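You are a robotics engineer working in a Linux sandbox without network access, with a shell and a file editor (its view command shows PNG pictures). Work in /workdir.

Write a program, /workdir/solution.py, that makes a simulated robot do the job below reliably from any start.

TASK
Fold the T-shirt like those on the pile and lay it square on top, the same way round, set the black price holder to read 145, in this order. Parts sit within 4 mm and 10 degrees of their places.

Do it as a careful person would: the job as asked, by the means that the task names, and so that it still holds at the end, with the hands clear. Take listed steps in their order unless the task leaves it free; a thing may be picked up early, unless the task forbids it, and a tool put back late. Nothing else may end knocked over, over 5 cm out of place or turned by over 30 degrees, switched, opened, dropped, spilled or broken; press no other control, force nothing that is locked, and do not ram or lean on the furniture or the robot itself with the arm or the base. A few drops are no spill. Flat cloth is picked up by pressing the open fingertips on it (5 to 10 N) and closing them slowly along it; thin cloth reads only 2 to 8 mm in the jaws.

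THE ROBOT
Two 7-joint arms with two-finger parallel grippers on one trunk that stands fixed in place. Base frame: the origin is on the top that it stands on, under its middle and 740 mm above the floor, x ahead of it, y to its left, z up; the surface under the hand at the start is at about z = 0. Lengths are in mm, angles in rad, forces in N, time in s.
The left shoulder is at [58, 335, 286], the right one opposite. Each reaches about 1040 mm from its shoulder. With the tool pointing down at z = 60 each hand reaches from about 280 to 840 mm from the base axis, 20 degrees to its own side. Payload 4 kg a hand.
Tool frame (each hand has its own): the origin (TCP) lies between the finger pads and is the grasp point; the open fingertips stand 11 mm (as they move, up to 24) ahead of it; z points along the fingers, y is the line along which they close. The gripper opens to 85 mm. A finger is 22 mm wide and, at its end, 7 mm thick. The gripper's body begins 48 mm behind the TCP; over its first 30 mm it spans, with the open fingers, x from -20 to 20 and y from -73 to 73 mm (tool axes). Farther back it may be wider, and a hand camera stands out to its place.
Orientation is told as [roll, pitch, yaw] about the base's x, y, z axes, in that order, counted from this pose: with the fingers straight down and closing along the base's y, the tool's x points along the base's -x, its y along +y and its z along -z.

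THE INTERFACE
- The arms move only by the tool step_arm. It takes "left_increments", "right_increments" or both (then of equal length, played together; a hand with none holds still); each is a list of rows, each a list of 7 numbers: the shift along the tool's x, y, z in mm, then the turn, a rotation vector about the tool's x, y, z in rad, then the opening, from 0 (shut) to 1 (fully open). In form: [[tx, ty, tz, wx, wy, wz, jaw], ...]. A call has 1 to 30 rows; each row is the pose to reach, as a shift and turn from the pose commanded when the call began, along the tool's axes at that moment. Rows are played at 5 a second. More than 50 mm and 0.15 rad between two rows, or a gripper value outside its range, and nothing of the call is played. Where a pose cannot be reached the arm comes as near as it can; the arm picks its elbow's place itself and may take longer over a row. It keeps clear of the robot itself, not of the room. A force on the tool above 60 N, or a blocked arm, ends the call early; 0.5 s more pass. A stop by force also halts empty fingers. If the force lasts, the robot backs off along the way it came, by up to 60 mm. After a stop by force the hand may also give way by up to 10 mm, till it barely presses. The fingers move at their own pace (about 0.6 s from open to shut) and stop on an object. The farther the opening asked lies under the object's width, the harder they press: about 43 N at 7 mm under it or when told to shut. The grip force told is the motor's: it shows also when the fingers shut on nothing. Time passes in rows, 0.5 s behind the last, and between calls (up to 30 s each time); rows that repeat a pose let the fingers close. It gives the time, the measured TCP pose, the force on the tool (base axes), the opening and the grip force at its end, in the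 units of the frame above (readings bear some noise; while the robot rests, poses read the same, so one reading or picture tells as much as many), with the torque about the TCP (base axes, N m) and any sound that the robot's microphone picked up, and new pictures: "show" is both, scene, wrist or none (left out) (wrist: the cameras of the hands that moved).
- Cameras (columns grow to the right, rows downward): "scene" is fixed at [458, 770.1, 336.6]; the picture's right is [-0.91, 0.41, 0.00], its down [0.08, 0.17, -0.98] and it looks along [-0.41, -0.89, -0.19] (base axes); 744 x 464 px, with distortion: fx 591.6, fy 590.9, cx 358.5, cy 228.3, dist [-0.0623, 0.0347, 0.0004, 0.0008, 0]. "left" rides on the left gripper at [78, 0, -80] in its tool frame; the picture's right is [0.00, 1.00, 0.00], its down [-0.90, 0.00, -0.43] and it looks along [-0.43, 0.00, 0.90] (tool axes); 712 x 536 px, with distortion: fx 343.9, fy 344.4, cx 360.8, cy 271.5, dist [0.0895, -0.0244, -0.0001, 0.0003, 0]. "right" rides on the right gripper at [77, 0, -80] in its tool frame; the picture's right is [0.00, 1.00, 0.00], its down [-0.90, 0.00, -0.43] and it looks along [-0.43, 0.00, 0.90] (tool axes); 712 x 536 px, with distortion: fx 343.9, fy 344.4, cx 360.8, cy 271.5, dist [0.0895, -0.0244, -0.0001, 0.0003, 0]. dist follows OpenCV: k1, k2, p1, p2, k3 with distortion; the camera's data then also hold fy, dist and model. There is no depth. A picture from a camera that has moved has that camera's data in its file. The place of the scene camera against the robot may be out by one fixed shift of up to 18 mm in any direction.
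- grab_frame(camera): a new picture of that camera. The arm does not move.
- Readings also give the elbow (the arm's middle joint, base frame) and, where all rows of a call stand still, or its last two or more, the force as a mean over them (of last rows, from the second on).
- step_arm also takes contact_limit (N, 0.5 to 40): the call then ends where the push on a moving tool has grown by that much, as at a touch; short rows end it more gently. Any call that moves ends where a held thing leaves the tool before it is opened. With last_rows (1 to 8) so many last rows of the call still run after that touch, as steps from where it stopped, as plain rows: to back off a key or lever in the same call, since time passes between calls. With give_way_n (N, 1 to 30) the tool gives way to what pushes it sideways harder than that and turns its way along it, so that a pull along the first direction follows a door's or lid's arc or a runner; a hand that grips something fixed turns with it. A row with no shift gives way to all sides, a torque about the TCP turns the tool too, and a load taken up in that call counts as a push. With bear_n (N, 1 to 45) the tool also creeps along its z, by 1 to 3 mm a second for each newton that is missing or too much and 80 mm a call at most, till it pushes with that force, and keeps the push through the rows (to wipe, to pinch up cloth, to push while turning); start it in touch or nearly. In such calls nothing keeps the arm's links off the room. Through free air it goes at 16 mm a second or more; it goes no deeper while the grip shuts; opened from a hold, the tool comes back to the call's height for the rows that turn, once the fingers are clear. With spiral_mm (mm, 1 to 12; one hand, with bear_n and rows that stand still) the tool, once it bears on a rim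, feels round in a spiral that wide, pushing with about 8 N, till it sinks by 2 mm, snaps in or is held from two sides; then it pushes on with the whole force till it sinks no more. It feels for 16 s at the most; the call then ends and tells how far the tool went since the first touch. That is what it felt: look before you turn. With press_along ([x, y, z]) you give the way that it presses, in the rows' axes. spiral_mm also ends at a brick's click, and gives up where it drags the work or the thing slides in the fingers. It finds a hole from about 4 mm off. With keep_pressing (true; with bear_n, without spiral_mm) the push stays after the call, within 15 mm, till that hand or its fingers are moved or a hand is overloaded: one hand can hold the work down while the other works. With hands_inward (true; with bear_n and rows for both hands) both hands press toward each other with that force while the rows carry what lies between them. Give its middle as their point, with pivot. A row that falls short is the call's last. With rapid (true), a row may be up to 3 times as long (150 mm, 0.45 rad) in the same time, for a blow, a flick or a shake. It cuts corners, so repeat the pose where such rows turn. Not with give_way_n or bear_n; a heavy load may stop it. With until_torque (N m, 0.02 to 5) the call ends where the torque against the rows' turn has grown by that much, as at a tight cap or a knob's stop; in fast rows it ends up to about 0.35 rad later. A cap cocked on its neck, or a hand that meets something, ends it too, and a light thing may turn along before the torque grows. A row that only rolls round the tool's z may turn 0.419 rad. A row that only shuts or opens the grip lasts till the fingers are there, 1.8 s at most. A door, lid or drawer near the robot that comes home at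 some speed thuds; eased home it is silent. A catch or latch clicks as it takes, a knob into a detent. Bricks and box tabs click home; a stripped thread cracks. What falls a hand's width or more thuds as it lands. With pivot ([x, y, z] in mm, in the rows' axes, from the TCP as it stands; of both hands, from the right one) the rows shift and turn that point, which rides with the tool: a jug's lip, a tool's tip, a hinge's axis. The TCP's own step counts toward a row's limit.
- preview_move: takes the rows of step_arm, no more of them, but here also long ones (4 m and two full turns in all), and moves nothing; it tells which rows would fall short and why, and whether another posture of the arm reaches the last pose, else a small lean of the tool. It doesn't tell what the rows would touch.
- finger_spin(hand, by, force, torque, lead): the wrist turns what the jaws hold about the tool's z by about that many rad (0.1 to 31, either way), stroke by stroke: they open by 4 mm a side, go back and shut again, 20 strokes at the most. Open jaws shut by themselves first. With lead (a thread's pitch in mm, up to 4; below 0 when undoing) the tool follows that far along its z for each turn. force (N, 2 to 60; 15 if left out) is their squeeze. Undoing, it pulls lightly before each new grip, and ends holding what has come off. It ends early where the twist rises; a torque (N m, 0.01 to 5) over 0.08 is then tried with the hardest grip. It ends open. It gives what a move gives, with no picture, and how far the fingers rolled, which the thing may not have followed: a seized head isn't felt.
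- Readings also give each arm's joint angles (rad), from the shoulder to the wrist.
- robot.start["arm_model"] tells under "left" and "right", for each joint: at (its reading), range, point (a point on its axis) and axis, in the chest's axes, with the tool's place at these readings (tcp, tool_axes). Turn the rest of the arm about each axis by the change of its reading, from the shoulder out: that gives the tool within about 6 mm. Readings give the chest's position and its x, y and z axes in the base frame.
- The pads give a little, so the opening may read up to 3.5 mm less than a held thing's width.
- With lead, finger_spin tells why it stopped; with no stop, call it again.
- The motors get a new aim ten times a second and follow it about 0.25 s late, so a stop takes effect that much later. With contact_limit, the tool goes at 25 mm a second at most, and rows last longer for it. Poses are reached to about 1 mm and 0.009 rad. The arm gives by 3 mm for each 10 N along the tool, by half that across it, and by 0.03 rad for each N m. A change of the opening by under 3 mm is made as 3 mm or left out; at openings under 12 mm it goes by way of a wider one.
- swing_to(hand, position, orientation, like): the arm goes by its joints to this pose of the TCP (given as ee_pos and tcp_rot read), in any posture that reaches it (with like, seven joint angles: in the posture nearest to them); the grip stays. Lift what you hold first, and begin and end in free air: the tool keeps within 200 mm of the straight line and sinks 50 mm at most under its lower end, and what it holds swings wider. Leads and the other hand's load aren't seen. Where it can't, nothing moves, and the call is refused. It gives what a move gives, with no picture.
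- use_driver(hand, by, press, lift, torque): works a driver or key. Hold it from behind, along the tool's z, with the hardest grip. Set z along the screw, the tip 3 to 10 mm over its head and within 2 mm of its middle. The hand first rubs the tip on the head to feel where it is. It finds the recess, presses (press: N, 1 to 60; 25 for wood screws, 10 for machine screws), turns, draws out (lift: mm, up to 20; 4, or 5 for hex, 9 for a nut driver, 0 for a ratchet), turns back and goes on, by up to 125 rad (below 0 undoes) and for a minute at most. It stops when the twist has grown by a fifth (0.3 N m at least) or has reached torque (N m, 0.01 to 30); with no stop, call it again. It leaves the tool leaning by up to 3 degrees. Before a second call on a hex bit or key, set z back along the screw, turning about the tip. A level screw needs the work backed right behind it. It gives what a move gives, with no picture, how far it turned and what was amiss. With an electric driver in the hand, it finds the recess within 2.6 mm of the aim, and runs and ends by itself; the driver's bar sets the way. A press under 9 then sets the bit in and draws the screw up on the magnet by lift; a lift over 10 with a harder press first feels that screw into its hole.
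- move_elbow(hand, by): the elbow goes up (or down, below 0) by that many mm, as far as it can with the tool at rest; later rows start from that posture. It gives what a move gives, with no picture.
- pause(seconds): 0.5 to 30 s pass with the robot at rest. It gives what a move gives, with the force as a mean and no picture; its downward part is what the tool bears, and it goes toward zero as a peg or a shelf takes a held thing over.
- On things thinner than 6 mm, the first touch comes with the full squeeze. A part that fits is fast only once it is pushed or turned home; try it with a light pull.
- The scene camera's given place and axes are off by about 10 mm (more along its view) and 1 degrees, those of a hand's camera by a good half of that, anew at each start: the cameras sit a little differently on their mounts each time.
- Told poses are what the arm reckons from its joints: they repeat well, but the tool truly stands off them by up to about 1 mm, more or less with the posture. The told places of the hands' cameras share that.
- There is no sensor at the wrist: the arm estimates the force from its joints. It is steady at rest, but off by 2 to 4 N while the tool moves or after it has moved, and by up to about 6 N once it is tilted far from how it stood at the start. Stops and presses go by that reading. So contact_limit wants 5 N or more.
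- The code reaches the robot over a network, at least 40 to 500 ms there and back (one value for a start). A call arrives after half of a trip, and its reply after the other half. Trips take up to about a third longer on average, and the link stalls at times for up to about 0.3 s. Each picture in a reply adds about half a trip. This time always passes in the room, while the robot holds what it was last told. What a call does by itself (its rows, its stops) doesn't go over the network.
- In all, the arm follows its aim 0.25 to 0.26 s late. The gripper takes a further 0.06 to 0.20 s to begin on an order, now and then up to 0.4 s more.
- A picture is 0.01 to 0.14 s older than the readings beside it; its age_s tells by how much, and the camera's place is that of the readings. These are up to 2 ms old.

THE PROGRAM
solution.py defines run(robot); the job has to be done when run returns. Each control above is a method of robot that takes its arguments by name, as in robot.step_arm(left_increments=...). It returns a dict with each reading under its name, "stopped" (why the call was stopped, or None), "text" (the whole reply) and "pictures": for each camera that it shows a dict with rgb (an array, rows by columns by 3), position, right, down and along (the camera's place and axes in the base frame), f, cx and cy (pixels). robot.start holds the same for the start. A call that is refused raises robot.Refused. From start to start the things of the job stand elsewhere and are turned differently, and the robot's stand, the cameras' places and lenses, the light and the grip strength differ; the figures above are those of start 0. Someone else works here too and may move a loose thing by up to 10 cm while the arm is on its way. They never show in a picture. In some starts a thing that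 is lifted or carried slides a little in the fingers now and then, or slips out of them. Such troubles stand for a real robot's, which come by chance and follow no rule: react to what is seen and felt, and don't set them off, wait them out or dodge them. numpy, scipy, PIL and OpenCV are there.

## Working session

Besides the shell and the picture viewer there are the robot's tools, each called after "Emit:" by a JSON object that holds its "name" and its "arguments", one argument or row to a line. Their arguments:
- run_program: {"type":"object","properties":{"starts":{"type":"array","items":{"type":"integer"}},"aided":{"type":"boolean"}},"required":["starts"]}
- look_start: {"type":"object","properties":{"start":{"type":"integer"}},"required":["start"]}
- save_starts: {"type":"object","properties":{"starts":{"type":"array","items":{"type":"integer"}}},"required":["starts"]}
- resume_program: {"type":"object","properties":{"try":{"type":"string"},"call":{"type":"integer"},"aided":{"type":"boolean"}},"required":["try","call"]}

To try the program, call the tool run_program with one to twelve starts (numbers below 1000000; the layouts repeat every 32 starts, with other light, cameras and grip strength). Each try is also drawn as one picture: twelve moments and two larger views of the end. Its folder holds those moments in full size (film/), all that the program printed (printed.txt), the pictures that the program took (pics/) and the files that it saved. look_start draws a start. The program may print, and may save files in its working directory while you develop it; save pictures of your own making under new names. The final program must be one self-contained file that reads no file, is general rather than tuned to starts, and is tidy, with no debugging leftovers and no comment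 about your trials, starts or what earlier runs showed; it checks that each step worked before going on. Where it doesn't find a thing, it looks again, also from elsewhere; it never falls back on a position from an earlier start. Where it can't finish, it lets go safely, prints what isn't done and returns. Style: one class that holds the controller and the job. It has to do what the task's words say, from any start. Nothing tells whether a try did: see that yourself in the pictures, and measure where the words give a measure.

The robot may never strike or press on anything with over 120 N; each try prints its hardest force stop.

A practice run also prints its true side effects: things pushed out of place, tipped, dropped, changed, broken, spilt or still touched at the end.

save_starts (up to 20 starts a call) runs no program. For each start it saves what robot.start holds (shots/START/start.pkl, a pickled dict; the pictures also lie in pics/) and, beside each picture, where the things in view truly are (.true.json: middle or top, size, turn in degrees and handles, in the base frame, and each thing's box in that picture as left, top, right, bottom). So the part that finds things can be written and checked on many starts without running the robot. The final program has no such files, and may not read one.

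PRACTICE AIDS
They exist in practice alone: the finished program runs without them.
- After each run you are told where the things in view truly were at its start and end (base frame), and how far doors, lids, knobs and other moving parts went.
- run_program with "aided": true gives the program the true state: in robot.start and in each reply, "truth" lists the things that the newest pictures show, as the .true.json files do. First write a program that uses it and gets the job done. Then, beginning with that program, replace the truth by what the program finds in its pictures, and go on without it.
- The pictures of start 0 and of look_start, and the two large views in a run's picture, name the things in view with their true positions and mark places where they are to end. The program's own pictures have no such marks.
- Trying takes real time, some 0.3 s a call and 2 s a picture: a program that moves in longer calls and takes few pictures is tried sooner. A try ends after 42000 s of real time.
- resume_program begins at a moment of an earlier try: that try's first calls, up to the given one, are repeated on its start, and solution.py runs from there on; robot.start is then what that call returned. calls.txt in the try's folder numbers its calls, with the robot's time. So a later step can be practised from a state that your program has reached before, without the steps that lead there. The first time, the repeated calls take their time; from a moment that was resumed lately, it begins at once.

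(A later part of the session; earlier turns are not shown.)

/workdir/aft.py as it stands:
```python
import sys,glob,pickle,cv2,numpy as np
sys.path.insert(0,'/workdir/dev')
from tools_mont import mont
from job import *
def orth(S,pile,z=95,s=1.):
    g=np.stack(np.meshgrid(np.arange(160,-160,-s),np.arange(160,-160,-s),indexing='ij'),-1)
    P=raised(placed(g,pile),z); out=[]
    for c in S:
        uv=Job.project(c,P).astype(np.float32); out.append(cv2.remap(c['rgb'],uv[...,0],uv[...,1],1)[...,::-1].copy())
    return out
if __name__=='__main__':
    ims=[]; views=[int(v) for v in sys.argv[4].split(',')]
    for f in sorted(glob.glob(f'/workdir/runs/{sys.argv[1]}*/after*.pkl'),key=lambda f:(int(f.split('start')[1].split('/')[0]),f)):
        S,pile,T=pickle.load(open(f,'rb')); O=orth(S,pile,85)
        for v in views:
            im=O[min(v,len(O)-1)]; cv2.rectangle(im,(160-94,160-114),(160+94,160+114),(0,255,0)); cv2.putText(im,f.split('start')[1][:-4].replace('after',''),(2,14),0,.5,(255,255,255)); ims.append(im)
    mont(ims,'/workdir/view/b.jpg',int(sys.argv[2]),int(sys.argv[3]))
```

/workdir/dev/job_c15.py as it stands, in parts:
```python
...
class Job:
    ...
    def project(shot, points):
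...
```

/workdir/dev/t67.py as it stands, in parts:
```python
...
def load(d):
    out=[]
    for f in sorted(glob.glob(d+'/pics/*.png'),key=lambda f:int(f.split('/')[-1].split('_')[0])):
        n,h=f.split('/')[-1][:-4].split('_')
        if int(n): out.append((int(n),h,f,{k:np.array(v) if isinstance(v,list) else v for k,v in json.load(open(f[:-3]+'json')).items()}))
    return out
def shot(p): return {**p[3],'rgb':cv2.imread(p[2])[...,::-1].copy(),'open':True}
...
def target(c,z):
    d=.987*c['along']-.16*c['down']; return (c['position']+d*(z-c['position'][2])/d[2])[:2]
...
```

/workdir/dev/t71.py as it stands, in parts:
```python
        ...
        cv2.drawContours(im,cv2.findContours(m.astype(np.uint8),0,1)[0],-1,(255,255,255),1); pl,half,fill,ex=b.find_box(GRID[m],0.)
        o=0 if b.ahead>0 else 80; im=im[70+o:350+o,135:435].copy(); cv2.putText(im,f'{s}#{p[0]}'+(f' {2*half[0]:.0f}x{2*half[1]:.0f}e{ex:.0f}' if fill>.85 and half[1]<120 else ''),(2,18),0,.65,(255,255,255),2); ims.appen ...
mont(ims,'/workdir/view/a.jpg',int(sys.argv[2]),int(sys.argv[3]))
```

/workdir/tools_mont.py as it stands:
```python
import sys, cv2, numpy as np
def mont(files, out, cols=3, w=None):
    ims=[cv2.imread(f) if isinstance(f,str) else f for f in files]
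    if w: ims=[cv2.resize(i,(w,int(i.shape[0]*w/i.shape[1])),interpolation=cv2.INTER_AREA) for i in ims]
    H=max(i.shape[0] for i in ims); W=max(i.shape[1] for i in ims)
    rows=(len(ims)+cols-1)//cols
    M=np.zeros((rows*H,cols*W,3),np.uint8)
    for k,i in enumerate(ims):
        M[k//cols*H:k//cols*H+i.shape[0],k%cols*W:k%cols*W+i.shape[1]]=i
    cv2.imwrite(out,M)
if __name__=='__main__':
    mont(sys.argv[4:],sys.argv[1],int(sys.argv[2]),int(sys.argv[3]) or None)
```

```bash
cd /workdir && nproc; for d in runs/057_*; do echo $d $(stat -c %y $d/pics/000_left.png | cut -c12-19) $(stat -c %y $d/calls.txt | cut -c12-19) $(stat -c %y $d/film.png | cut -c12-19) $(tail -1 $d/calls.txt); done; ls runs | sed 's/_start.*//' | sort | uniq -c | tail -14 | tr '\n' ' '; echo; cat dev/t67.py; cat dev/exp_drop.py; cat dev/build.py
```

```text
2
runs/057_start448 00:00:00 00:00:00 00:00:00 1625 4405.0 s step_arm
runs/057_start451 00:00:00 00:00:00 00:00:00 429 1212.8 s step_arm
runs/057_start453 00:00:00 00:00:00 00:00:00 1090 2704.1 s step_arm
runs/057_start462 00:00:00 00:00:00 00:00:00 1752 4169.7 s step_arm
runs/057_start466 00:00:00 00:00:00 00:00:00 306 789.2 s step_arm
runs/057_start468 00:00:00 00:00:00 00:00:00 879 2487.8 s step_arm
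runs/057_start470 00:00:00 00:00:00 00:00:00 464 1303.2 s step_arm
runs/057_start471 00:00:00 00:00:00 00:00:00 459 1179.2 s step_arm
runs/057_start473 00:00:00 00:00:00 00:00:00 273 702.0 s step_arm
runs/057_start474 00:00:00 00:00:00 00:00:00 312 873.2 s step_arm
runs/057_start475 00:00:00 00:00:00 00:00:00 368 959.6 s step_arm
runs/057_start477 00:00:00 00:00:00 00:00:00 518 1474.8 s step_arm
      6 044       1 045       1 046      12 047      12 048       6 049       4 050       8 051       6 052      12 053      12 054      12 055      12 056      12 057 
"""measures the end state of unaided runs from their pictures"""
import glob,json,sys,pickle,os
sys.path.insert(0,'/workdir')
from rig import *
from tools_mont import mont
from aft import orth
def load(d):
    out=[]
    for f in sorted(glob.glob(d+'/pics/*.png'),key=lambda f:int(f.split('/')[-1].split('_')[0])):
        n,h=f.split('/')[-1][:-4].split('_')
        if int(n): out.append((int(n),h,f,{k:np.array(v) if isinstance(v,list) else v for k,v in json.load(open(f[:-3]+'json')).items()}))
    return out
def shot(p): return {**p[3],'rgb':cv2.imread(p[2])[...,::-1].copy(),'open':True}
def prepare(d):
    P=load(d); b=offline(1); b.boxes={k:v for k,v in b.boxes.items() if k in('foot','pole')}
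    if os.path.exists(d+'/state.pkl'): b.__dict__.update(pickle.load(open(d+'/state.pkl','rb'))); return b,P
    Q={h:[shot(p) for p in P[:10] if p[1]==h] for h in HANDS}; b.travel=lambda g:True; b.snapshot=lambda h:Q[h].pop(0)
    b.map_table(b.survey()); pickle.dump({k:getattr(b,k) for k in 'mount gains boxes pile holder board ahead edge wall hem_x lane spot'.split()},open(d+'/state.pkl','wb')); return b,P
def target(c,z):
    d=.987*c['along']-.16*c['down']; return (c['position']+d*(z-c['position'][2])/d[2])[:2]
if __name__=='__main__':
    TR=eval(open(f'truth{sys.argv[1]}.txt').read()); ims=[]; pr=[]; R={}
    job.note=lambda k,a=None,c=None:R.__setitem__(k,a)
    for s,(pile,neck) in TR.items():
        d=f'/workdir/runs/{sys.argv[1]}_start{s}'; b,P=prepare(d)
        a=np.radians(pile[2]+90); b.pile=np.r_[pile[:2],b.pile[2]+wrap(2*(a-b.pile[2]))/2]
        V=[p for p in P[10:] if np.linalg.norm(target(p[3],66)-b.pile[:2])<25]; S=[b.corrected(p[1],shot(p)) for p in V[-5:] if p[0]>V[-1][0]-16]
        Q=[S,[]]; b.views=lambda *a:Q.pop(0); b.grip=lambda *a:0; b.misfit(0); m=R['misfit']
        H=b.relief(S); pts=PILE_GRID[H>0]; pl,half,fill,ex=b.find_box(PILE_GRID[::2,::2][H[::2,::2]>0],0.); col=b.find_collar(S,H)[0]
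        print(s,'views',len(V),len(S),'size',(2*half).round(),'mid',pl[:2].round(),'turn',round(np.degrees(pl[2])),'fill',round(fill,2),'ex',round(ex),'beyond',(pts.max(0)-FOLDED).round(),(-pts.min(0)-FOLDED).round(),'high',m[7]+55,'collar',col,'true',local(neck,b.pile).round(),'M',m.max().round())
        im=orth(S,b.pile,90)[1]; cv2.rectangle(im,(160-94,160-114),(160+94,160+114),(0,255,0)); cv2.putText(im,str(s),(2,14),0,.5,(255,255,255)); ims.append(im)
        pickle.dump((S,b.pile,None),open(d+'/after9.pkl','wb'))
        im=cv2.imread(P[-2][2])[0:400,110:610].copy(); cv2.putText(im,str(s),(2,24),0,.9,(255,255,255),2); pr.append(im)
    mont(ims,'/workdir/view/b.jpg',6,320); mont(pr,'/workdir/view/a.jpg',6,300)
from rig import *
class Run(Dev):
    drops=0
    def fold_shirt(s): return True
    def put_tile(s,hand,pose,seat):
        r=np.random.default_rng(start_no()); which=r.integers(3); s.drops+=1
        if s.drops-1==which:
            a,e=s.pose(hand),s.beside(pose,seat,0,0,80); u=r.choice([0,.3,.6,1.]); p=a+u*(e-a)-[0,0,20,0,0,0]
            s.move({hand:p}); s.move({hand:np.r_[p+r.normal(size=6)*[6,6,0,.1,.05,.05],.14]},{hand:np.r_[e,.14]}); s.grip([hand],0.); log('DROPPED',u)
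        return Dev.put_tile(s,hand,pose,seat)
    def set_price(s):
        r=Dev.set_price(s); log('PRICE',r,s.n,int(time.time()-s.t0)); return r
def run(robot):
    Run(robot).run()
"""job.py without its development hooks -> solution.py"""
import re,sys
s=open('/workdir/dev/job.py').read()
s=s.replace('def note(*a):\n    pass\n\n\n','')
s=re.sub(r'\n *note\(.*','',s)
assert 'note(' not in s
compile(s,'solution.py','exec'); open(sys.argv[1] if len(sys.argv)>1 else '/workdir/solution.py','w').write(s)
```

```bash
cd /workdir && for r in 050 051 052 053 054 055; do for d in runs/${r}_*; do echo $d $(stat -c %y $d/solution.py | cut -c9-19) $(stat -c %y $d/film.png | cut -c9-19) $(tail -1 $d/calls.txt); done | head -4; done; cat dev/t72.py
```

```text
runs/050_start256 02 01:56:26 01 00:00:00 327 722.1 s step_arm
runs/050_start257 02 01:56:26 01 00:00:00 664 1284.0 s step_arm
runs/050_start258 02 01:56:26 01 00:00:00 695 1336.0 s step_arm
runs/050_start260 02 01:56:26 01 00:00:00 270 511.1 s step_arm
runs/051_start258 02 02:21:12 01 00:00:00 722 1384.3 s step_arm
runs/051_start259 02 02:21:12 01 00:00:00 865 1773.3 s step_arm
runs/051_start261 02 02:21:11 01 00:00:00 303 674.3 s step_arm
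runs/051_start262 02 02:21:13 01 00:00:00 744 1348.8 s step_arm
runs/052_start258 02 03:01:19 01 00:00:00 582 1182.2 s step_arm
runs/052_start259 02 03:01:19 01 00:00:00 783 1647.1 s step_arm
runs/052_start262 02 03:01:19 01 00:00:00 302 608.9 s step_arm
runs/052_start289 02 03:01:18 01 00:00:00 304 598.4 s step_arm
runs/053_start322 02 03:44:49 01 00:00:00 279 666.5 s step_arm
runs/053_start324 02 03:44:39 01 00:00:00 430 1101.3 s step_arm
runs/053_start325 02 03:44:38 01 00:00:00 306 840.7 s step_arm
runs/053_start326 02 03:44:50 01 00:00:00 404 1093.2 s step_arm
runs/054_start339 02 06:31:57 01 00:00:00 142 451.1 s grab_frame
runs/054_start352 02 06:31:41 01 00:00:00 144 411.8 s grab_frame
runs/054_start353 02 06:31:54 01 00:00:00 122 326.0 s grab_frame
runs/054_start354 02 06:31:40 01 00:00:00 110 314.5 s grab_frame
runs/055_start384 02 21:43:16 01 00:00:00 424 1282.7 s step_arm
runs/055_start387 02 21:43:16 01 00:00:00 305 811.7 s step_arm
runs/055_start389 02 21:43:17 01 00:00:00 342 960.8 s step_arm
runs/055_start393 02 21:42:48 01 00:00:00 298 848.3 s step_arm
"""step sequence of unaided runs from their looks"""
from t67 import *
job.note=lambda *a:None
for d in sorted(glob.glob(f'/workdir/runs/{sys.argv[1]}_start*'))[int(sys.argv[2])::2]:
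    b,P=prepare(d); L=[(p,q) for p,q in zip(P[10:],P[11:]) if q[0]==p[0]+1 and p[1]!=q[1]]; o=[]; keep=[]
    for p,q in L:
        if p[3]['position'][2]<300: o.append('roll'); continue
        if abs(p[3]['position'][2]-494)>4 or abs(q[3]['position'][2]-494)>4: o.append('~'); continue
        m,v=b.find_shirt([b.corrected(r[1],shot(r)) for r in(p,q)]); pl,half,fill,ex=b.find_box(GRID[m],0.); keep.append((p[0],m))
        o.append(f'#{p[0]}:{2*half[0]:.0f}x{2*half[1]:.0f}'+(f'@{GRID[m][:,0].max()-b.edge:+.0f}' if half[0]>150 else '') if fill>.88 and half[1]<110 and half[0]>95 else 'H' if m.sum()*4<40000 else '.')
    print(d[-3:],b.edge,' '.join(o).replace('. ','.').replace('~ ','~'),flush=True); pickle.dump(keep,open(d+'/masks.pkl','wb'))
```

```bash
cd /workdir/dev && sed -i "s/'high',m\[7\]+55/'high',(m[7]+51 if len(m) else None)/; s/'M',m.max().round()/'M',m.round().max(initial=-99)/" t67.py && sed -n 1010,1095p ../solution.py; cat rig.py stub.py; (nohup python3 t67.py 057 > /tmp/t67_057.txt 2>&1 &)
```

```text
    def relief(self, shots):
        """Heights of the blue cloth on the pile, on PILE_GRID: where the pictures agree on its knit. 0 beside it."""
        grid, levels, images, scores = placed(PILE_GRID, self.pile), PILE_TOP + np.arange(-4, 70, 2.0), [], []
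        for shot in shots:
            grey = np.log(shot["rgb"].mean(2) + 12)
            knit = np.tanh((blurred(grey, 0.7) - blurred(grey, 2.5)) / 0.02)
            images.append(np.dstack([knit, blue_patches(shot["rgb"], 20000)]))
        for z in levels:
            knit, blue = np.moveaxis([self.sample(shot, raised(grid, z), image) for shot, image in zip(shots, images)], -1, 0)
            knit = np.array([view / np.sqrt(blurred(view ** 2, 4) + 1e-3) for view in np.nan_to_num(knit)])
            cloth = ((blue > 0.5).sum(0) > 1) & ~(blue < 0.5).any(0)
            scores.append(np.where(cloth, blurred(knit.sum(0) ** 2 - (knit ** 2).sum(0), 4), -99))
        return np.where(np.max(scores, 0) > -99, levels[np.argmax(scores, 0)], 0)

    def find_collar(self, shots, heights):
        """The middle of the half ring of seams on top of the pile, from the pile's middle, and how clearly it shows."""
        points = raised(placed(PILE_GRID, self.pile), cv2.medianBlur(heights.astype(np.uint8), 15))
        grey = np.log([self.sample(shot, points).mean(-1) + 12 for shot in shots])
        grey = np.nansum(grey, 0) / np.maximum(np.isfinite(grey).sum(0), 1)
        slope = np.tensordot([1, 1j], np.gradient(blurred(grey, 0.8) - blurred(grey, 2.5)), 1)
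        seams = cv2.erode((heights > 0).astype(np.uint8), np.ones((13, 13))) * slope ** 2 / (abs(slope) ** 2 + 0.004 ** 2)
        off = np.arange(-62, 63)[:, None] + 1j * np.arange(-62, 63)
        arc = ((abs(abs(off) - 51) < 11) & (off.real < -15)) * np.exp(2j * np.angle(off))
        score = (cv2.filter2D(seams.real, -1, arc.real) + cv2.filter2D(seams.imag, -1, arc.imag)) / abs(arc).sum()
        score *= PILE_GRID[..., 0] > 60
        return PILE_GRID[np.unravel_index(score.argmax(), score.shape)], score.max()

    def misfit(self, leeway):
        """By how much (mm) the shirt on the pile misses the size, place, smoothness or collar asked; below 0 is good.

        The leeway eases the limits that the task gives no measure for, and the margin kept from the pile's edges.
        """
        self.grip(HANDS, 1.0)
        top, yaws = np.r_[self.pile[:2], PILE_TOP], self.pile[2] + ALL_ROUND[1:]
        shots = self.views(top, yaws, 330, -0.25) + self.views(top, yaws[::2], 330, 0.15)
        heights = self.relief(shots) if len(shots) > 1 else np.zeros(PILE_GRID.shape[:2])
        if not heights.any():
            return np.inf
        points = PILE_GRID[heights > 0]
        place, half, fill, _ = self.find_box(PILE_GRID[::2, ::2][heights[::2, ::2] > 0], 0.0)
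        low, high = np.percentile(heights[(abs(PILE_GRID + [25, 0]) < [65, 68]).all(-1)], [5, 97]) - PILE_TOP
        collar, clear = self.find_collar(shots, heights)
        own = local(points, place)
        blunt = max(np.linalg.norm(own - corner[:2], axis=1).min() for corner in ring(*half, 0)[:, 0])
        measured = [*(abs(points).max(0) - FOLDED - min(21 + leeway, 24)), *(2 * abs(half - FOLDED) - 23),
                    abs(own[:, 1]).max() - half[1] - 14.5, 100 * (0.92 - fill), 8 - low]
        judged = [high - 51, abs(collar[0] - 115) - 22, abs(collar[1]) - 20, 100 * (0.2 - clear),
                  abs(local(collar, place)[1]) - 17, blunt - 19]
        misses = [*measured, *np.subtract(judged, leeway)]
        return max(misses)

    def find_edge(self, shots, y):
        """The x at which the table ends ahead of the robot, near this y."""
        strip = self.overhead(shots, 0.0)[:, abs(GRID[0, :, 1] - y) < 130]
        tint = np.log((strip[..., 0] + 8) / (strip[..., 2] + 8))
        middle = tint[(GRID[:, 0, 0] > 130) & (GRID[:, 0, 0] < 500)]
        wood = np.median(middle[middle > 0])
        like = np.where(is_blue(strip), 0.45, abs(tint - wood) < 0.3 * wood)
        return GRID[np.cumsum((like.mean(1) - 0.5) * (GRID[:, 0, 0] > 200)).argmax(), 0, 0]

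    def find_shirt(self, shots):
        """The cells of GRID that the loose shirt covers in all pictures, and their colours."""
        x, y, turn, hx, hy, top = self.boxes["pile"]
        corners = placed(ring(hx - 6, hy - 6, 0)[:, 0], np.array([x, y, turn]))
        votes, views = [], []
        for shot in shots:
            hull = cv2.convexHull(self.project(shot, raised(corners, top)).astype(np.int32))
            image = np.dstack([shot["rgb"], cv2.fillConvexPoly(np.zeros(shot["rgb"].shape[:2], np.uint8), hull, 255)])
            view = self.sample(shot, raised(GRID, 6.0), image)
            view[view[..., 3] > 0] = np.nan
            views.append(view[..., :3])
            votes.append(np.where(np.isnan(view[..., 0]), 0, 2 * blue_patches(view[..., :3], 200) - 1))
        votes, off_pile = np.sum(votes, 0), (abs(local(GRID, np.array([x, y, turn]))) - [hx, hy]).max(-1) > -10
        mask = (votes > 0) & off_pile & (GRID[..., 0] < self.edge + 40)
        found = patches(cv2.morphologyEx(mask.astype(np.uint8), cv2.MORPH_CLOSE, np.ones((3, 3))), 2500)
        return max(found, key=lambda patch: votes[patch].sum(), default=mask & False), np.array(views)

    def glance(self, spots):
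        """Pictures of the lane from above, for each hand from an x, a distance to its side and a height."""
        self.travel({h: np.r_[x, self.lane + y * SIDE[h], z, SIDE[h] * np.pi / 2, -0.12, 0, 1] for h, (x, y, z) in spots.items()})
        return [self.picture(h) for h in spots]

    def look(self, x=None):
        """Finds the shirt from above the lane, or else from all over the table."""
        found = self.find_shirt(self.glance({h: (x or self.hem_x + 225 * self.ahead, 130, 400) for h in HANDS}))
"""dev harness: logging, pickled pictures, resume support"""
import numpy as np, cv2, os, time, pickle, json, builtins, sys
import job
from job import *
np.set_printoptions(suppress=True,linewidth=200,precision=2)
def log(*a,**k):
    with open('log.txt','a') as f: builtins.print(*a,file=f)
job.print=log
def start_no():
    return int(os.getcwd().split('start')[-1].split('_')[0])
class Dev(Job):
    def __init__(s,robot):
        resumed='arm_model' not in robot.start
        if resumed:
            st=pickle.load(open('/workdir/shots/1/start.pkl','rb'))
            robot.start['arm_model']=st['arm_model']; robot.start.setdefault('chest position',st['chest position'])
        s.n=0; s.quiet=False; s.t0=time.time()
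        Job.__init__(s,robot)
        if resumed: s.jaw={h:(0. if s.now[h+'_grasp_force']>5 else min(1,s.now[h+'_finger_gap']/85)) for h in HANDS}
    def call(s,name,**kw):
        t=time.time(); r=Job.call(s,name,**kw); s.n+=1
        if r.get('truth'): s.truth=r['truth']
        for cam,c in (r.get('pictures') or {}).items():
            pickle.dump((c,r.get('truth'),{k:v for k,v in s.now.items() if k not in('pictures','truth','text')}),open(f'm{s.n:03d}_{cam}.pkl','wb'))
        if s.quiet: return r
        for h in HANDS:
            q=s.now[h+'_joint angles']
            if name!='grab_frame' and (abs(-SIDE[h]*(q[0]+q[2]*np.cos(q[1])+q[6]+q[4]*np.cos(q[5]))-s.pose(h)[3])>1.5 or q[5]<0 or abs(s.posture(h,s.pose(h))[5])>3.1): log('ODD',h,q,s.pose(h),s.now[h+'_elbow'])
        extra=[l for l in r['text'].split('\n') if not any(l.startswith(k) for k in('clock','left_','right_','chest','left joints','right joints'))]
        hs=[h for h in HANDS if h+'_increments' in kw or kw.get('hand')==h]
        log(f"[{s.n}] {name[:4]} t={r.get('clock')} T={time.time()-s.t0:.0f}",*(f"{h[0]}{s.pose(h)[:3].round().astype(int).tolist()}{s.pose(h)[3:].round(2).tolist()} F{np.round(s.now[h+'_contact_force']).astype(int).tolist()} g{s.now[h+'_finger_gap']}".replace(' ','') for h in hs),r['stopped'] or '',' | '.join(extra)[:300] if name!='grab_frame' else kw['camera'])
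        return r
def ortho(c,z=4,x0=50,x1=650,y0=-600,y1=250,s=1.):
    XX,YY=np.meshgrid(np.arange(x0,x1,s),np.arange(y0,y1,s),indexing='ij')
    uv=Job.project(c,np.stack([XX,YY,XX*0+z],-1)).astype(np.float32)
    return cv2.remap(c['rgb'],uv[...,0],uv[...,1],cv2.INTER_LINEAR)
def boxes_from(truth):
    B={}
    for i,t in enumerate(truth):
        if 'size' in t and t['name'] in('price holder','number tile','folded t-shirt','number board'):
            B[t['name']+str(i)]=(*t['centre'][:2],np.radians(t['yaw']),t['size'][0]/2,t['size'][1]/2,t['foot_top_z'][1] if t['name']!='number board' else 6)
    return B
def offline(s):
    from plotlay import things
    class R: pass
    r=R(); r.start=pickle.load(open(f'/workdir/shots/{s}/start.pkl','rb')); b=Job(r); b.boxes.update(boxes_from(things(s))); return b
def show(pl):
    return f'cost {pl[0]:.1f} worst {pl[1]:.1f} '+' ; '.join(h[0]+' '+' '.join(str(w[h][3:].round(2).tolist()).replace(' ','') for w in pl[2]) for h in pl[2][0])
def look(b,name):
    b.travel({'right':np.array([330,-330,400,-1.57,0,0.15,1]),'left':np.array([400,100,360,-.5,0,0,1])})
    c=b.picture('right'); cv2.imwrite(name+'.png',ortho(c)[...,::-1]); own(b); return c
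def own(b):
    for t in b.truth:
        if t['name']=='blue t-shirt': log('own',np.array(t['own_corners']).astype(int).tolist(),'neck',t['neck'],'open',t['lies_open'],'top',t['top_z'],'corners',np.array(t['corners']).astype(int).tolist()); return t
def fold(p,q,hgt,lead=.4,z0=0,z1=14):
    p,q=np.array(p,float),np.array(q,float); d=unit(q-p)
    return [aim(p,z0+75),aim(p,z0,free=(.05,.6,.05)),aim(p+(q-p)*.15,hgt*.7+z0),aim((p+q)/2,hgt+z0),aim(p+(q-p)*.85,hgt*.7+z1/2,lean=-d*lead*.7),aim(q,z1,lean=-d*lead),aim(q+d*20,z1+80,lean=-d*lead)]
def lookpile(b,name,c=(383,67)):
    b.travel({'left':np.array([c[0],c[1]-60,400,-1.57,0,0.15,1]),'right':np.array([400,-400,360,0,0,0,1])})
    c=b.picture('left'); cv2.imwrite(name+'.png',ortho(c,z=80,x0=150,x1=600,y0=-200,y1=330,s=.7)[...,::-1]); own(b); return c

def setup(b,S=None):
    if S is None: S=b.survey()
    pickle.dump((S,b.mount),open('survey.pkl','wb')); return b.map_table(S)
def resume_setup(b,run):
    S,b.mount=pickle.load(open(f'/workdir/runs/{run}_start{start_no()}/survey.pkl','rb')); return setup(b,S)
def snap(b,name,mv,grips=()):
    m,v=mv; im=np.nan_to_num(np.nanmean(v,0)).astype(np.uint8)[...,::-1].copy(); P=lambda p:(int((p[1]+820)/2),int((p[0]+80)/2))
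    cv2.drawContours(im,cv2.findContours(m.astype(np.uint8),0,1)[0],-1,(255,255,255),1)
    for p,n in grips: cv2.line(im,P(p-17*n),P(p+17*n),(0,0,255),2)
    t=[t for t in getattr(b,'truth',[]) if t['name']=='blue t-shirt']
    for k,c in enumerate(t[0]['own_corners'] if t else []): cv2.circle(im,P(c),3,[(0,255,255),(0,160,255),(255,0,255),(255,160,255)][k],-1)
    cv2.putText(im,f'{start_no()} {name}',(130,62),0,.45,(255,255,255))
    b.snaps=getattr(b,'snaps',0)+1
    cv2.imwrite(f's{b.snaps:02d}.png',im[50:370,125:445]); pickle.dump((m,v.astype(np.float16)[:,40:400,100:480],t,name),open(f's{b.snaps:02d}.pkl','wb'))

import warnings; warnings.simplefilter('ignore')
CUR={}
def _note(kind,a=None,c=None):
    b=CUR.get('b')
    if kind in('pick','carry'):
        if a[1]>8 or kind=='pick': log(kind,show(a)[:260])
    elif kind in('look','trail'): snap(b,kind,a,c or ())
    elif kind=='after':
        b.cycle=getattr(b,'cycle',0)+1; pickle.dump((a,b.pile,getattr(b,'truth',None)),open(f'after{b.cycle}.pkl','wb')); log('AFTER',b.n,int(time.time()-b.t0))
        if getattr(b,'truth',None): verdict(b)
    elif kind=='cycle': log('CYCLE',a,b.n,int(time.time()-b.t0))
    elif kind in('apex','hem','quarter','grips','shoulders'):
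        log('DO',kind); f=f's{b.snaps:02d}.png'; im=cv2.imread(f); P=lambda p:(int((p[1]+820)/2)-125,int((p[0]+80)/2)-50)
        for p,n in c: cv2.line(im,P(p-17*n),P(p+17*n),(0,0,255),2)
        cv2.putText(im,kind,(100,12),0,.45,(255,255,0)); cv2.imwrite(f,im)
    elif kind in('strip','packet'):
        log(kind.upper(),a); f=f's{b.snaps:02d}.png'; im=cv2.imread(f); q=placed(ring(*a[1],0)[:,0,:2],c); cv2.polylines(im,[np.c_[(q[:,1]+820)/2-125,(q[:,0]+80)/2-50].astype(np.int32)],True,(0,255,0)); cv2.imwrite(f,im)
    elif kind=='tile':
        tcp,T=b.tool(a); L=[t for t in b.now.get('truth') or getattr(b,'truth',[]) if t['name']=='number tile']
        if L: t=min(L,key=lambda t:np.linalg.norm(t['centre']-tcp)); log('INHAND',((t['centre']-tcp)@T).round(1),t['yaw'],t['tilt'],b.now[a+'_finger_gap'])
    elif kind=='fallen':
        T=[t for t in getattr(b,'truth',[]) if t['name']=='number tile']; b.fal=getattr(b,'fal',0)+1
        pickle.dump((a,c,T),open(f'fallen{b.fal}.pkl','wb')); t=min(T,key=lambda t:np.linalg.norm(t['centre'][:2]-a[1][:2]),default=None)
        log('FALLEN',a[0],a[1],round(a[2],2),t and (t['centre'],t['yaw'],t['tilt']))
    elif kind=='scene':
        if getattr(b,'film',0): b.call('grab_frame',camera='scene')
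    elif kind=='hemfit':
        log('FIT',a)
        if b is not None and getattr(b,'snaps',0):
            f=f's{b.snaps:02d}.png'; im=cv2.imread(f); q=placed(SHIRT,c); cv2.polylines(im,[np.c_[(q[:,1]+820)/2-125,(q[:,0]+80)/2-50].astype(np.int32)],True,(0,255,0)); cv2.imwrite(f,im)
    else: log(kind.upper(),a)
job.note=_note
_init=Dev.__init__
def _i(s,robot): _init(s,robot); CUR['b']=s
Dev.__init__=_i

def verdict(b):
    t=[t for t in b.truth if t['name']=='blue t-shirt'][0]; P=max((t for t in b.truth if t['name']=='folded t-shirt'),key=lambda t:t['centre'][2])
    a=np.radians(P['yaw']+90); a=b.pile[2]+wrap(2*(a-b.pile[2]))/2; pl=np.r_[P['centre'][:2],a]
    log('VERDICT corners',local(np.array(t['corners']),pl).round().tolist(),'own',local(np.array(t['own_corners']),pl).round().tolist(),'neck',local(np.array(t['neck']),pl).round().tolist(),t['neck'][2],'top',t['top_z'],'pile',P['centre'],P['yaw'])
def pilepics(b):
    b.grip(HANDS,1.0); b.stand_by('right'); out=[]
    for yaw,lean in((b.pile[2]+np.pi/2,0),(b.pile[2]+np.pi,-.6),(b.pile[2]-np.pi/2,-.6)):
        out+=b.view('left',np.r_[b.pile[:2],85],yaw,300,lean)
    verdict(b); return out
def run_no(): return int(os.getcwd().split('/')[-1][:3])
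import sys, importlib
sys.path.insert(0,'/workdir/dev')
def run(robot):
    import exp
    exp.run(robot)
```

```bash
cd /workdir/dev && cat > t74.py <<'EOF'
"""where the pictures of the price step aim"""
from t67 import *
for s,a,e in((448,290,520),(462,330,900)):
    P=load(f'/workdir/runs/057_start{s}'); o=[]; last=None
    for p in P:
        if a<p[0]<e:
            t=target(p[3],20)
            if last is None or np.linalg.norm(t-last)>25: o.append(f"| #{p[0]}{p[1][0]} {t[0]:.0f},{t[1]:.0f} z{p[3]['position'][2]:.0f}")
            else: o.append('+')
            last=t
    print(s,' '.join(o).replace('+ ','+'))
EOF
python3 t74.py
```

```text
448 | #298r 208,-581 z350 | #300r 219,-523 z349 | #302r 245,-558 z349 | #304r 216,-544 z393 +| #309r 209,77 z213 +++| #319r 136,167 z278 +++| #330r 48,168 z218 ++| #348r 212,73 z217 +++| #358r 137,168 z278 +++| #369r 143,105 z217 ++| #376r -14,106 z217 ++| #394r 212,73 z216 +++| #404r 137,167 z277 +++| #414r -12,209 z217 ++| #430r 213,75 z217 +++| #439r 137,167 z278 +++| #450r 116,22 z218 ++| #458l 180,4 z229 ++| #464l 385,261 z489 | #465r 396,-264 z508 | #467l 346,244 z395 | #468r 227,-433 z397 | #470l 387,99 z450 | #471r 388,-479 z450 | #473l 451,146 z429 | #474r 451,-377 z429 | #476l 391,60 z488 | #477r 387,-460 z489 | #481r 149,156 z284 +++| #491r 110,50 z218 ++| #499l 304,277 z194 +++| #509r 246,285 z196 +++| #518r 117,77 z188
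462 | #332r 317,-484 z214 +| #337r 400,-554 z285 +++| #347r 374,-521 z217 ++| #354r 532,-506 z217 ++| #377r 322,-489 z211 +++| #386r 389,-564 z285 +++| #397r 466,-516 z219 ++| #403r 347,-615 z217 ++| #411r 393,-493 z228 ++| #417l 379,259 z482 | #418r 388,-264 z503 | #420l 342,241 z391 | #421r 221,-432 z392 | #423l 384,99 z444 | #424r 383,-480 z445 | #426l 445,144 z423 | #427r 443,-373 z424 | #429l 383,62 z483 | #430r 377,-457 z485 | #434r 393,-565 z284 +++| #442r 472,-696 z217 ++| #448r 589,-597 z218 ++| #455r 410,-562 z194 +++| #465r 472,-608 z195 +++| #475r 410,-598 z195 +++| #484r 411,-645 z195 +++| #495r 411,-569 z275 +++| #504r 488,-562 z206 ++| #511r 323,-575 z205 ++| #520r 480,-604 z276 ++++++| #536r 335,-547 z207 ++| #557r 322,-491 z211 +++| #566r 393,-565 z284 +++| #576r 394,-495 z226 ++| #583l 379,257 z483 | #584r 389,-264 z504 | #586l 343,241 z391 | #587r 220,-431 z391 | #589l 381,101 z443 | #590r 382,-481 z445 | #592l 444,144 z422 | #593r 444,-375 z425 | #595l 387,60 z484 | #596r 381,-459 z484 | #599r 391,-563 z284 +++| #609r 455,-620 z218 ++| #617r 604,-594 z220 ++| #624r 410,-569 z195 +++| #634r 412,-642 z194 +++| #645r 410,-606 z196 +++| #655r 243,-676 z191 +++| #664r 415,-569 z275 +++| #672r 491,-558 z209 ++| #679r 335,-584 z208 ++| #685r 417,-641 z276 +++| #693r 527,-867 z221 ++| #700r 536,-698 z206 ++| #708r 317,-496 z215 +++| #717r 404,-555 z284 +++| #727r 466,-688 z219 ++| #734r 583,-584 z218 ++| #741r 389,-522 z226 ++| #747l 386,262 z488 | #748r 394,-262 z509 | #750l 348,244 z397 | #751r 223,-430 z398 | #753l 387,99 z449 | #754r 387,-482 z451 | #756l 451,143 z429 | #757r 450,-373 z431 | #759l 389,60 z489 | #760r 385,-460 z491 | #764r 391,-563 z283 +++++++| #783r 408,-606 z194 +++| #792r 409,-643 z196 +++| #803r 253,-678 z195 +++| #813r 417,-570 z275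 +++| #823r 271,-495 z204 ++| #830r 427,-445 z208 ++| #836r 406,-614 z276 +++| #847r 488,-562 z208 ++| #854r 326,-572 z208 ++| #862r 323,-491 z211 +++| #871r 391,-565 z284 +++| #880r 394,-495 z227 ++| #887l 390,261 z496 | #888r 401,-263 z516 | #890l 352,247 z403 | #891r 229,-429 z403 | #893l 391,99 z455 | #894r 392,-480 z458 | #896l 457,143 z435 | #897r 457,-373 z437 | #899l 396,57 z495
```

```bash
cd /workdir/dev && cat > t75.py <<'EOF'
from t67 import *
ims=[]
for s,ns in((462,(337,347,354,386,397,455,457,459,461)),(448,(376,404,414))):
    P=load(f'/workdir/runs/057_start{s}')
    for n in ns:
        p=next(p for p in P if p[0]>=n); im=cv2.imread(p[2])[40:400,130:590].copy(); cv2.putText(im,f'{s}#{p[0]}',(2,24),0,.9,(255,255,255),2); ims.append(im)
mont(ims,'/workdir/view/c.jpg',4,400)
P=load('/workdir/runs/057_start448'); o=[]; last=None
for p in P:
    if p[0]>480 and p[3]['position'][2]<200:
        t=target(p[3],12)
        if last is None or np.linalg.norm(t-last)>25: o.append(f"#{p[0]} {t[0]:.0f},{t[1]:.0f}")
        last=t
print(o)
EOF
python3 t75.py; sed -n 345,378p ../runs/057_start462/calls.txt | tr '\n' ';'; grep -n -i "force\|stop" ../runs/057_start462/calls.txt | head
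```

```text
['#499 305,274', '#509 244,286', '#518 119,79', '#529 205,135', '#658 242,282', '#669 301,272', '#678 204,137', '#690 514,53', '#816 242,285', '#827 305,274', '#837 119,80', '#849 515,53', '#971 246,285', '#982 306,275', '#991 117,77', '#1003 514,54', '#1128 120,78', '#1138 247,284', '#1148 308,271', '#1157 518,55', '#1179 10,-34', '#1182 39,-9', '#1290 246,284', '#1299 122,79', '#1311 515,53', '#1323 305,276', '#1371 73,117', '#1452 122,79', '#1463 257,281', '#1474 518,53', '#1486 132,157', '#1509 36,-9', '#1611 256,283', '#1620 119,81', '#1632 518,53', '#1645 33,150', '#1692 -1,-11', '#1695 28,-16']
345 973.8 s step_arm;346 977.2 s swing_to;347 977.3 s grab_frame;348 993.4 s step_arm;349 995.6 s swing_to;350 995.7 s grab_frame;351 998.2 s step_arm;352 998.3 s grab_frame;353 1000.8 s step_arm;354 1000.9 s grab_frame;355 1007.1 s step_arm;356 1007.2 s grab_frame;357 1009.6 s step_arm;358 1009.7 s grab_frame;359 1012.2 s step_arm;360 1014.9 s swing_to;361 1015.0 s grab_frame;362 1019.4 s step_arm;363 1021.7 s swing_to;364 1021.8 s grab_frame;365 1024.3 s step_arm;366 1024.4 s grab_frame;367 1026.8 s step_arm;368 1026.9 s grab_frame;369 1032.1 s step_arm;370 1032.2 s grab_frame;371 1032.4 s grab_frame;372 1035.6 s step_arm;373 1035.7 s grab_frame;374 1035.8 s grab_frame;375 1038.0 s step_arm;376 1038.1 s grab_frame;377 1038.4 s grab_frame;378 1041.0 s step_arm;
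```

View /workdir/view/c.jpg

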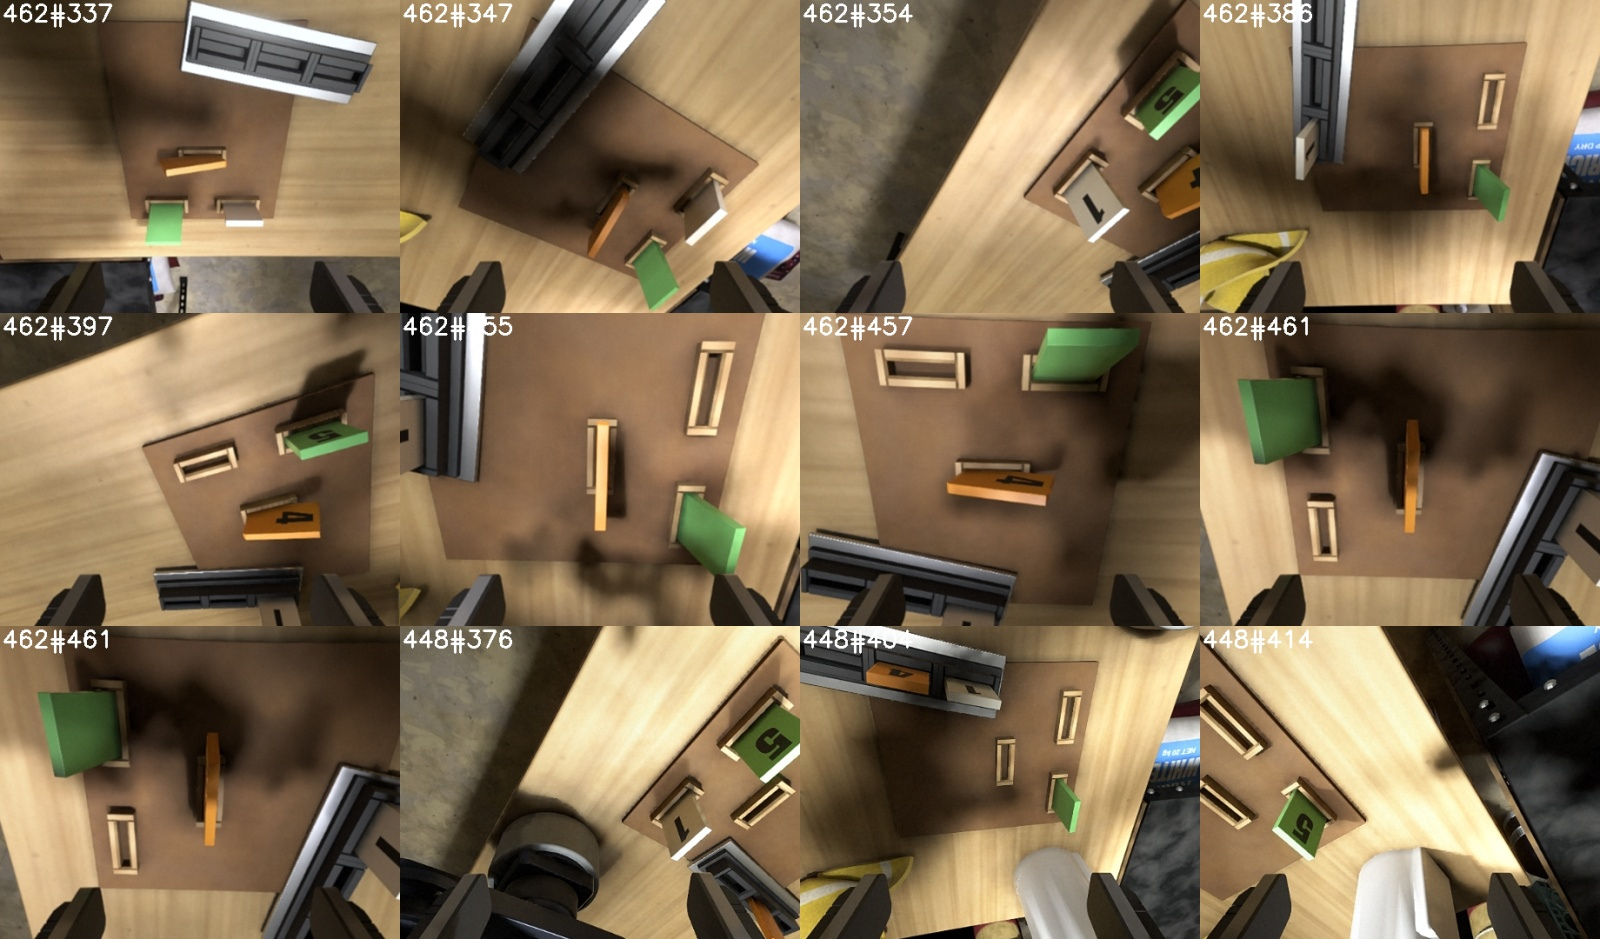

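```bash
cd /workdir/dev && awk '$2>2150 && $2<2330' ../runs/057_start462/calls.txt | sed 's/ s / /; s/step_arm/st/; s/grab_frame/G/' | tr '\n' ';'; echo; cat > t76.py <<'EOF'
from t67 import *
d='/workdir/runs/057_start462'; P=load(d); ims=[]
T={int(l.split()[0]):float(l.split()[1]) for l in open(d+'/calls.txt') if l[0].isdigit()}
for p in P:
    if p[0]<260:
        c=shot(p); u=Job.project(c,np.array([400,-550,30.]))
        if 60<u[0]<650 and 50<u[1]<400:
            u=u.astype(int); im=cv2.imread(p[2]); im=cv2.resize(cv2.getRectSubPix(im,(260,200),tuple(map(float,u))),(390,300)); cv2.putText(im,f'#{p[0]} {T[p[0]]:.0f}s',(2,24),0,.8,(255,255,255),2); ims.append(im)
    if 925<p[0]<990: print(p[0],p[1][0],p[3]['position'].round(),p[3]['along'].round(2),target(p[3],20).round(),end=' | ')
print(len(ims))
ims=ims[-11:]+[cv2.resize(cv2.imread(f),(390,300)) for f in sorted(glob.glob(d+'/film/*'))[8:9]]
mont(ims,'/workdir/view/c.jpg',4,390)
EOF
python3 t76.py; cat /tmp/t67_057.txt
```

```text
850 2154.1 st;851 2154.2 G;852 2156.7 st;853 2156.8 G;854 2159.2 st;855 2159.3 G;856 2163.7 st;857 2163.8 G;858 2166.2 st;859 2166.4 G;860 2173.1 st;861 2174.7 st;862 2174.7 G;863 2182.4 st;864 2182.5 G;865 2185.8 st;866 2185.8 G;867 2189.1 st;868 2191.3 swing_to;869 2191.4 G;870 2194.6 st;871 2196.4 swing_to;872 2196.5 G;873 2206.0 st;874 2207.5 st;875 2208.3 st;876 2209.1 st;877 2210.0 st;878 2211.2 st;879 2212.2 st;880 2218.7 st;881 2220.1 st;882 2221.3 st;883 2222.2 st;884 2223.4 st;885 2224.6 st;886 2225.6 st;887 2228.9 st;888 2230.4 st;889 2231.4 st;890 2232.2 st;891 2233.3 st;892 2234.3 st;893 2235.1 st;894 2236.0 st;895 2236.9 st;896 2237.8 st;897 2238.6 st;898 2239.6 st;899 2240.6 st;900 2241.4 st;901 2246.8 st;902 2246.9 G;903 2250.2 st;904 2250.3 G;905 2253.6 st;906 2253.6 G;907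 2257.3 st;908 2260.4 swing_to;909 2260.5 G;910 2268.6 st;911 2268.7 G;912 2271.9 st;913 2272.0 G;914 2275.3 st;915 2277.6 swing_to;916 2277.8 G;917 2281.1 st;918 2281.1 G;919 2294.3 st;920 2294.4 G;921 2296.9 st;922 2297.0 G;923 2299.5 st;924 2299.6 G;925 2303.3 st;926 2303.4 G;927 2303.5 G;928 2306.6 st;929 2306.7 G;930 2306.8 G;931 2309.2 st;932 2309.3 G;933 2309.4 G;934 2312.1 st;935 2312.2 G;936 2312.3 G;937 2315.2 st;938 2315.3 G;939 2315.4 G;
927 r [ 411. -622.  195.] [-0.02  0.43 -0.9 ] [ 409. -571.] | 930 r [ 463. -568.  195.] [-0.43 -0.01 -0.9 ] [ 411. -569.] | 933 r [ 409. -517.  194.] [ 0.01 -0.43 -0.9 ] [ 409. -568.] | 971 r [ 329. -442.  215.] [-0.09 -0.42 -0.9 ] [ 317. -498.] | 973 r [ 368. -505.  215.] [-0.42  0.1  -0.9 ] [ 313. -492.] | 975 r [ 306. -545.  215.] [ 0.09  0.42 -0.9 ] [ 318. -489.] | 978 r [ 258. -516.  211.] [ 0.46  0.08 -0.89] [ 322. -491.] | 980 r [ 281. -554.  286.] [ 0.56 -0.   -0.83] [ 404. -554.] | 982 r [ 392. -667.  283.] [ 0.01  0.56 -0.83] [ 393. -545.] | 985 r [ 506. -554.  285.] [-0.56  0.   -0.83] [ 383. -553.] | 987 r [ 394. -441.  284.] [-0.01 -0.56 -0.83] [ 393. -565.] | 989 r [ 466. -447.  227.] [-0.43 -0.42 -0.8 ] [ 387. -523.] | 18
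448 views 8 5 size [222. 182.] mid [ 0. -5.] turn -3 fill 0.97 ex 8 beyond [ 4. -4.] [-0. 10.] high 48.0 collar [112. -20.] true [106. -25.] M 0.0
451 views 8 5 size [220. 177.] mid [-6.  0.] turn 3 fill 0.97 ex 11 beyond [4. 6.] [ 6. -4.] high 50.0 collar [107.   2.] true [100.   1.] M -1.0
Traceback (most recent call last):
  File "/workdir/dev/t67.py", line 30, in <module>
    print(s,'views',len(V),len(S),'size',(2*half).round(),'mid',pl[:2].round(),'turn',round(np.degrees(pl[2])),'fill',round(fill,2),'ex',round(ex),'beyond',(pts.max(0)-FOLDED).round(),(-pts.min(0)-FOLDED).round(),'high',(m[7]+51 if len(m) else None),'collar',col,'true',local(neck,b.pile).round(),'M',m.round().max(initial=-99))
                                                                                                                                                             ~~~~~~~^^^
ValueError: zero-size array to reduction operation maximum which has no identity
```

View /workdir/view/c.jpg

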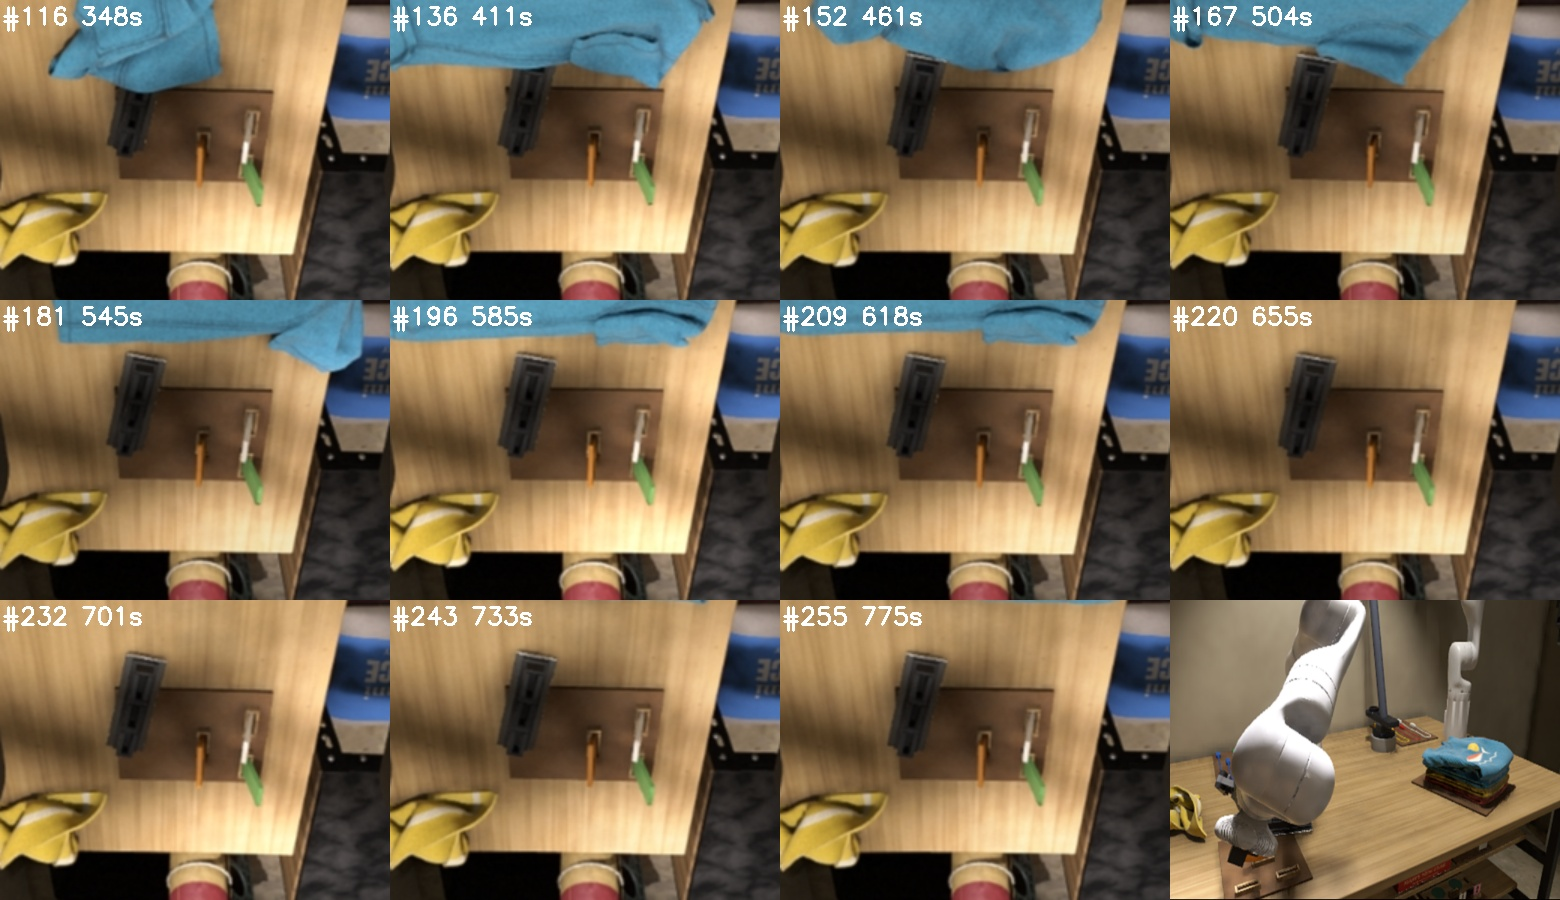

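```bash
cd /workdir/dev && sed -i "s/-b.pile\[:2\])<25\]/-b.pile[:2])<25 and p[3]['position'][2]<412]/" t67.py && (nohup python3 -u t67.py 057 > /tmp/t67_057.txt 2>&1 &) ; sed -i 's/ims=ims\[-11:\].*/ims=ims[:8]+[cv2.resize(cv2.imread(f)[200:460,0:380],(390,300)) for f in sorted(glob.glob(d+"\/film\/*"))[:4]]/; /if 925/d' t76.py && python3 t76.py; ls ../runs/057_start462/film
```

```text
18
00_0s.png
01_87s.png
02_205s.png
03_333s.png
04_531s.png
05_1063s.png
06_1309s.png
07_1801s.png
08_2241s.png
09_2775s.png
10_3823s.png
11_4170s.png
```

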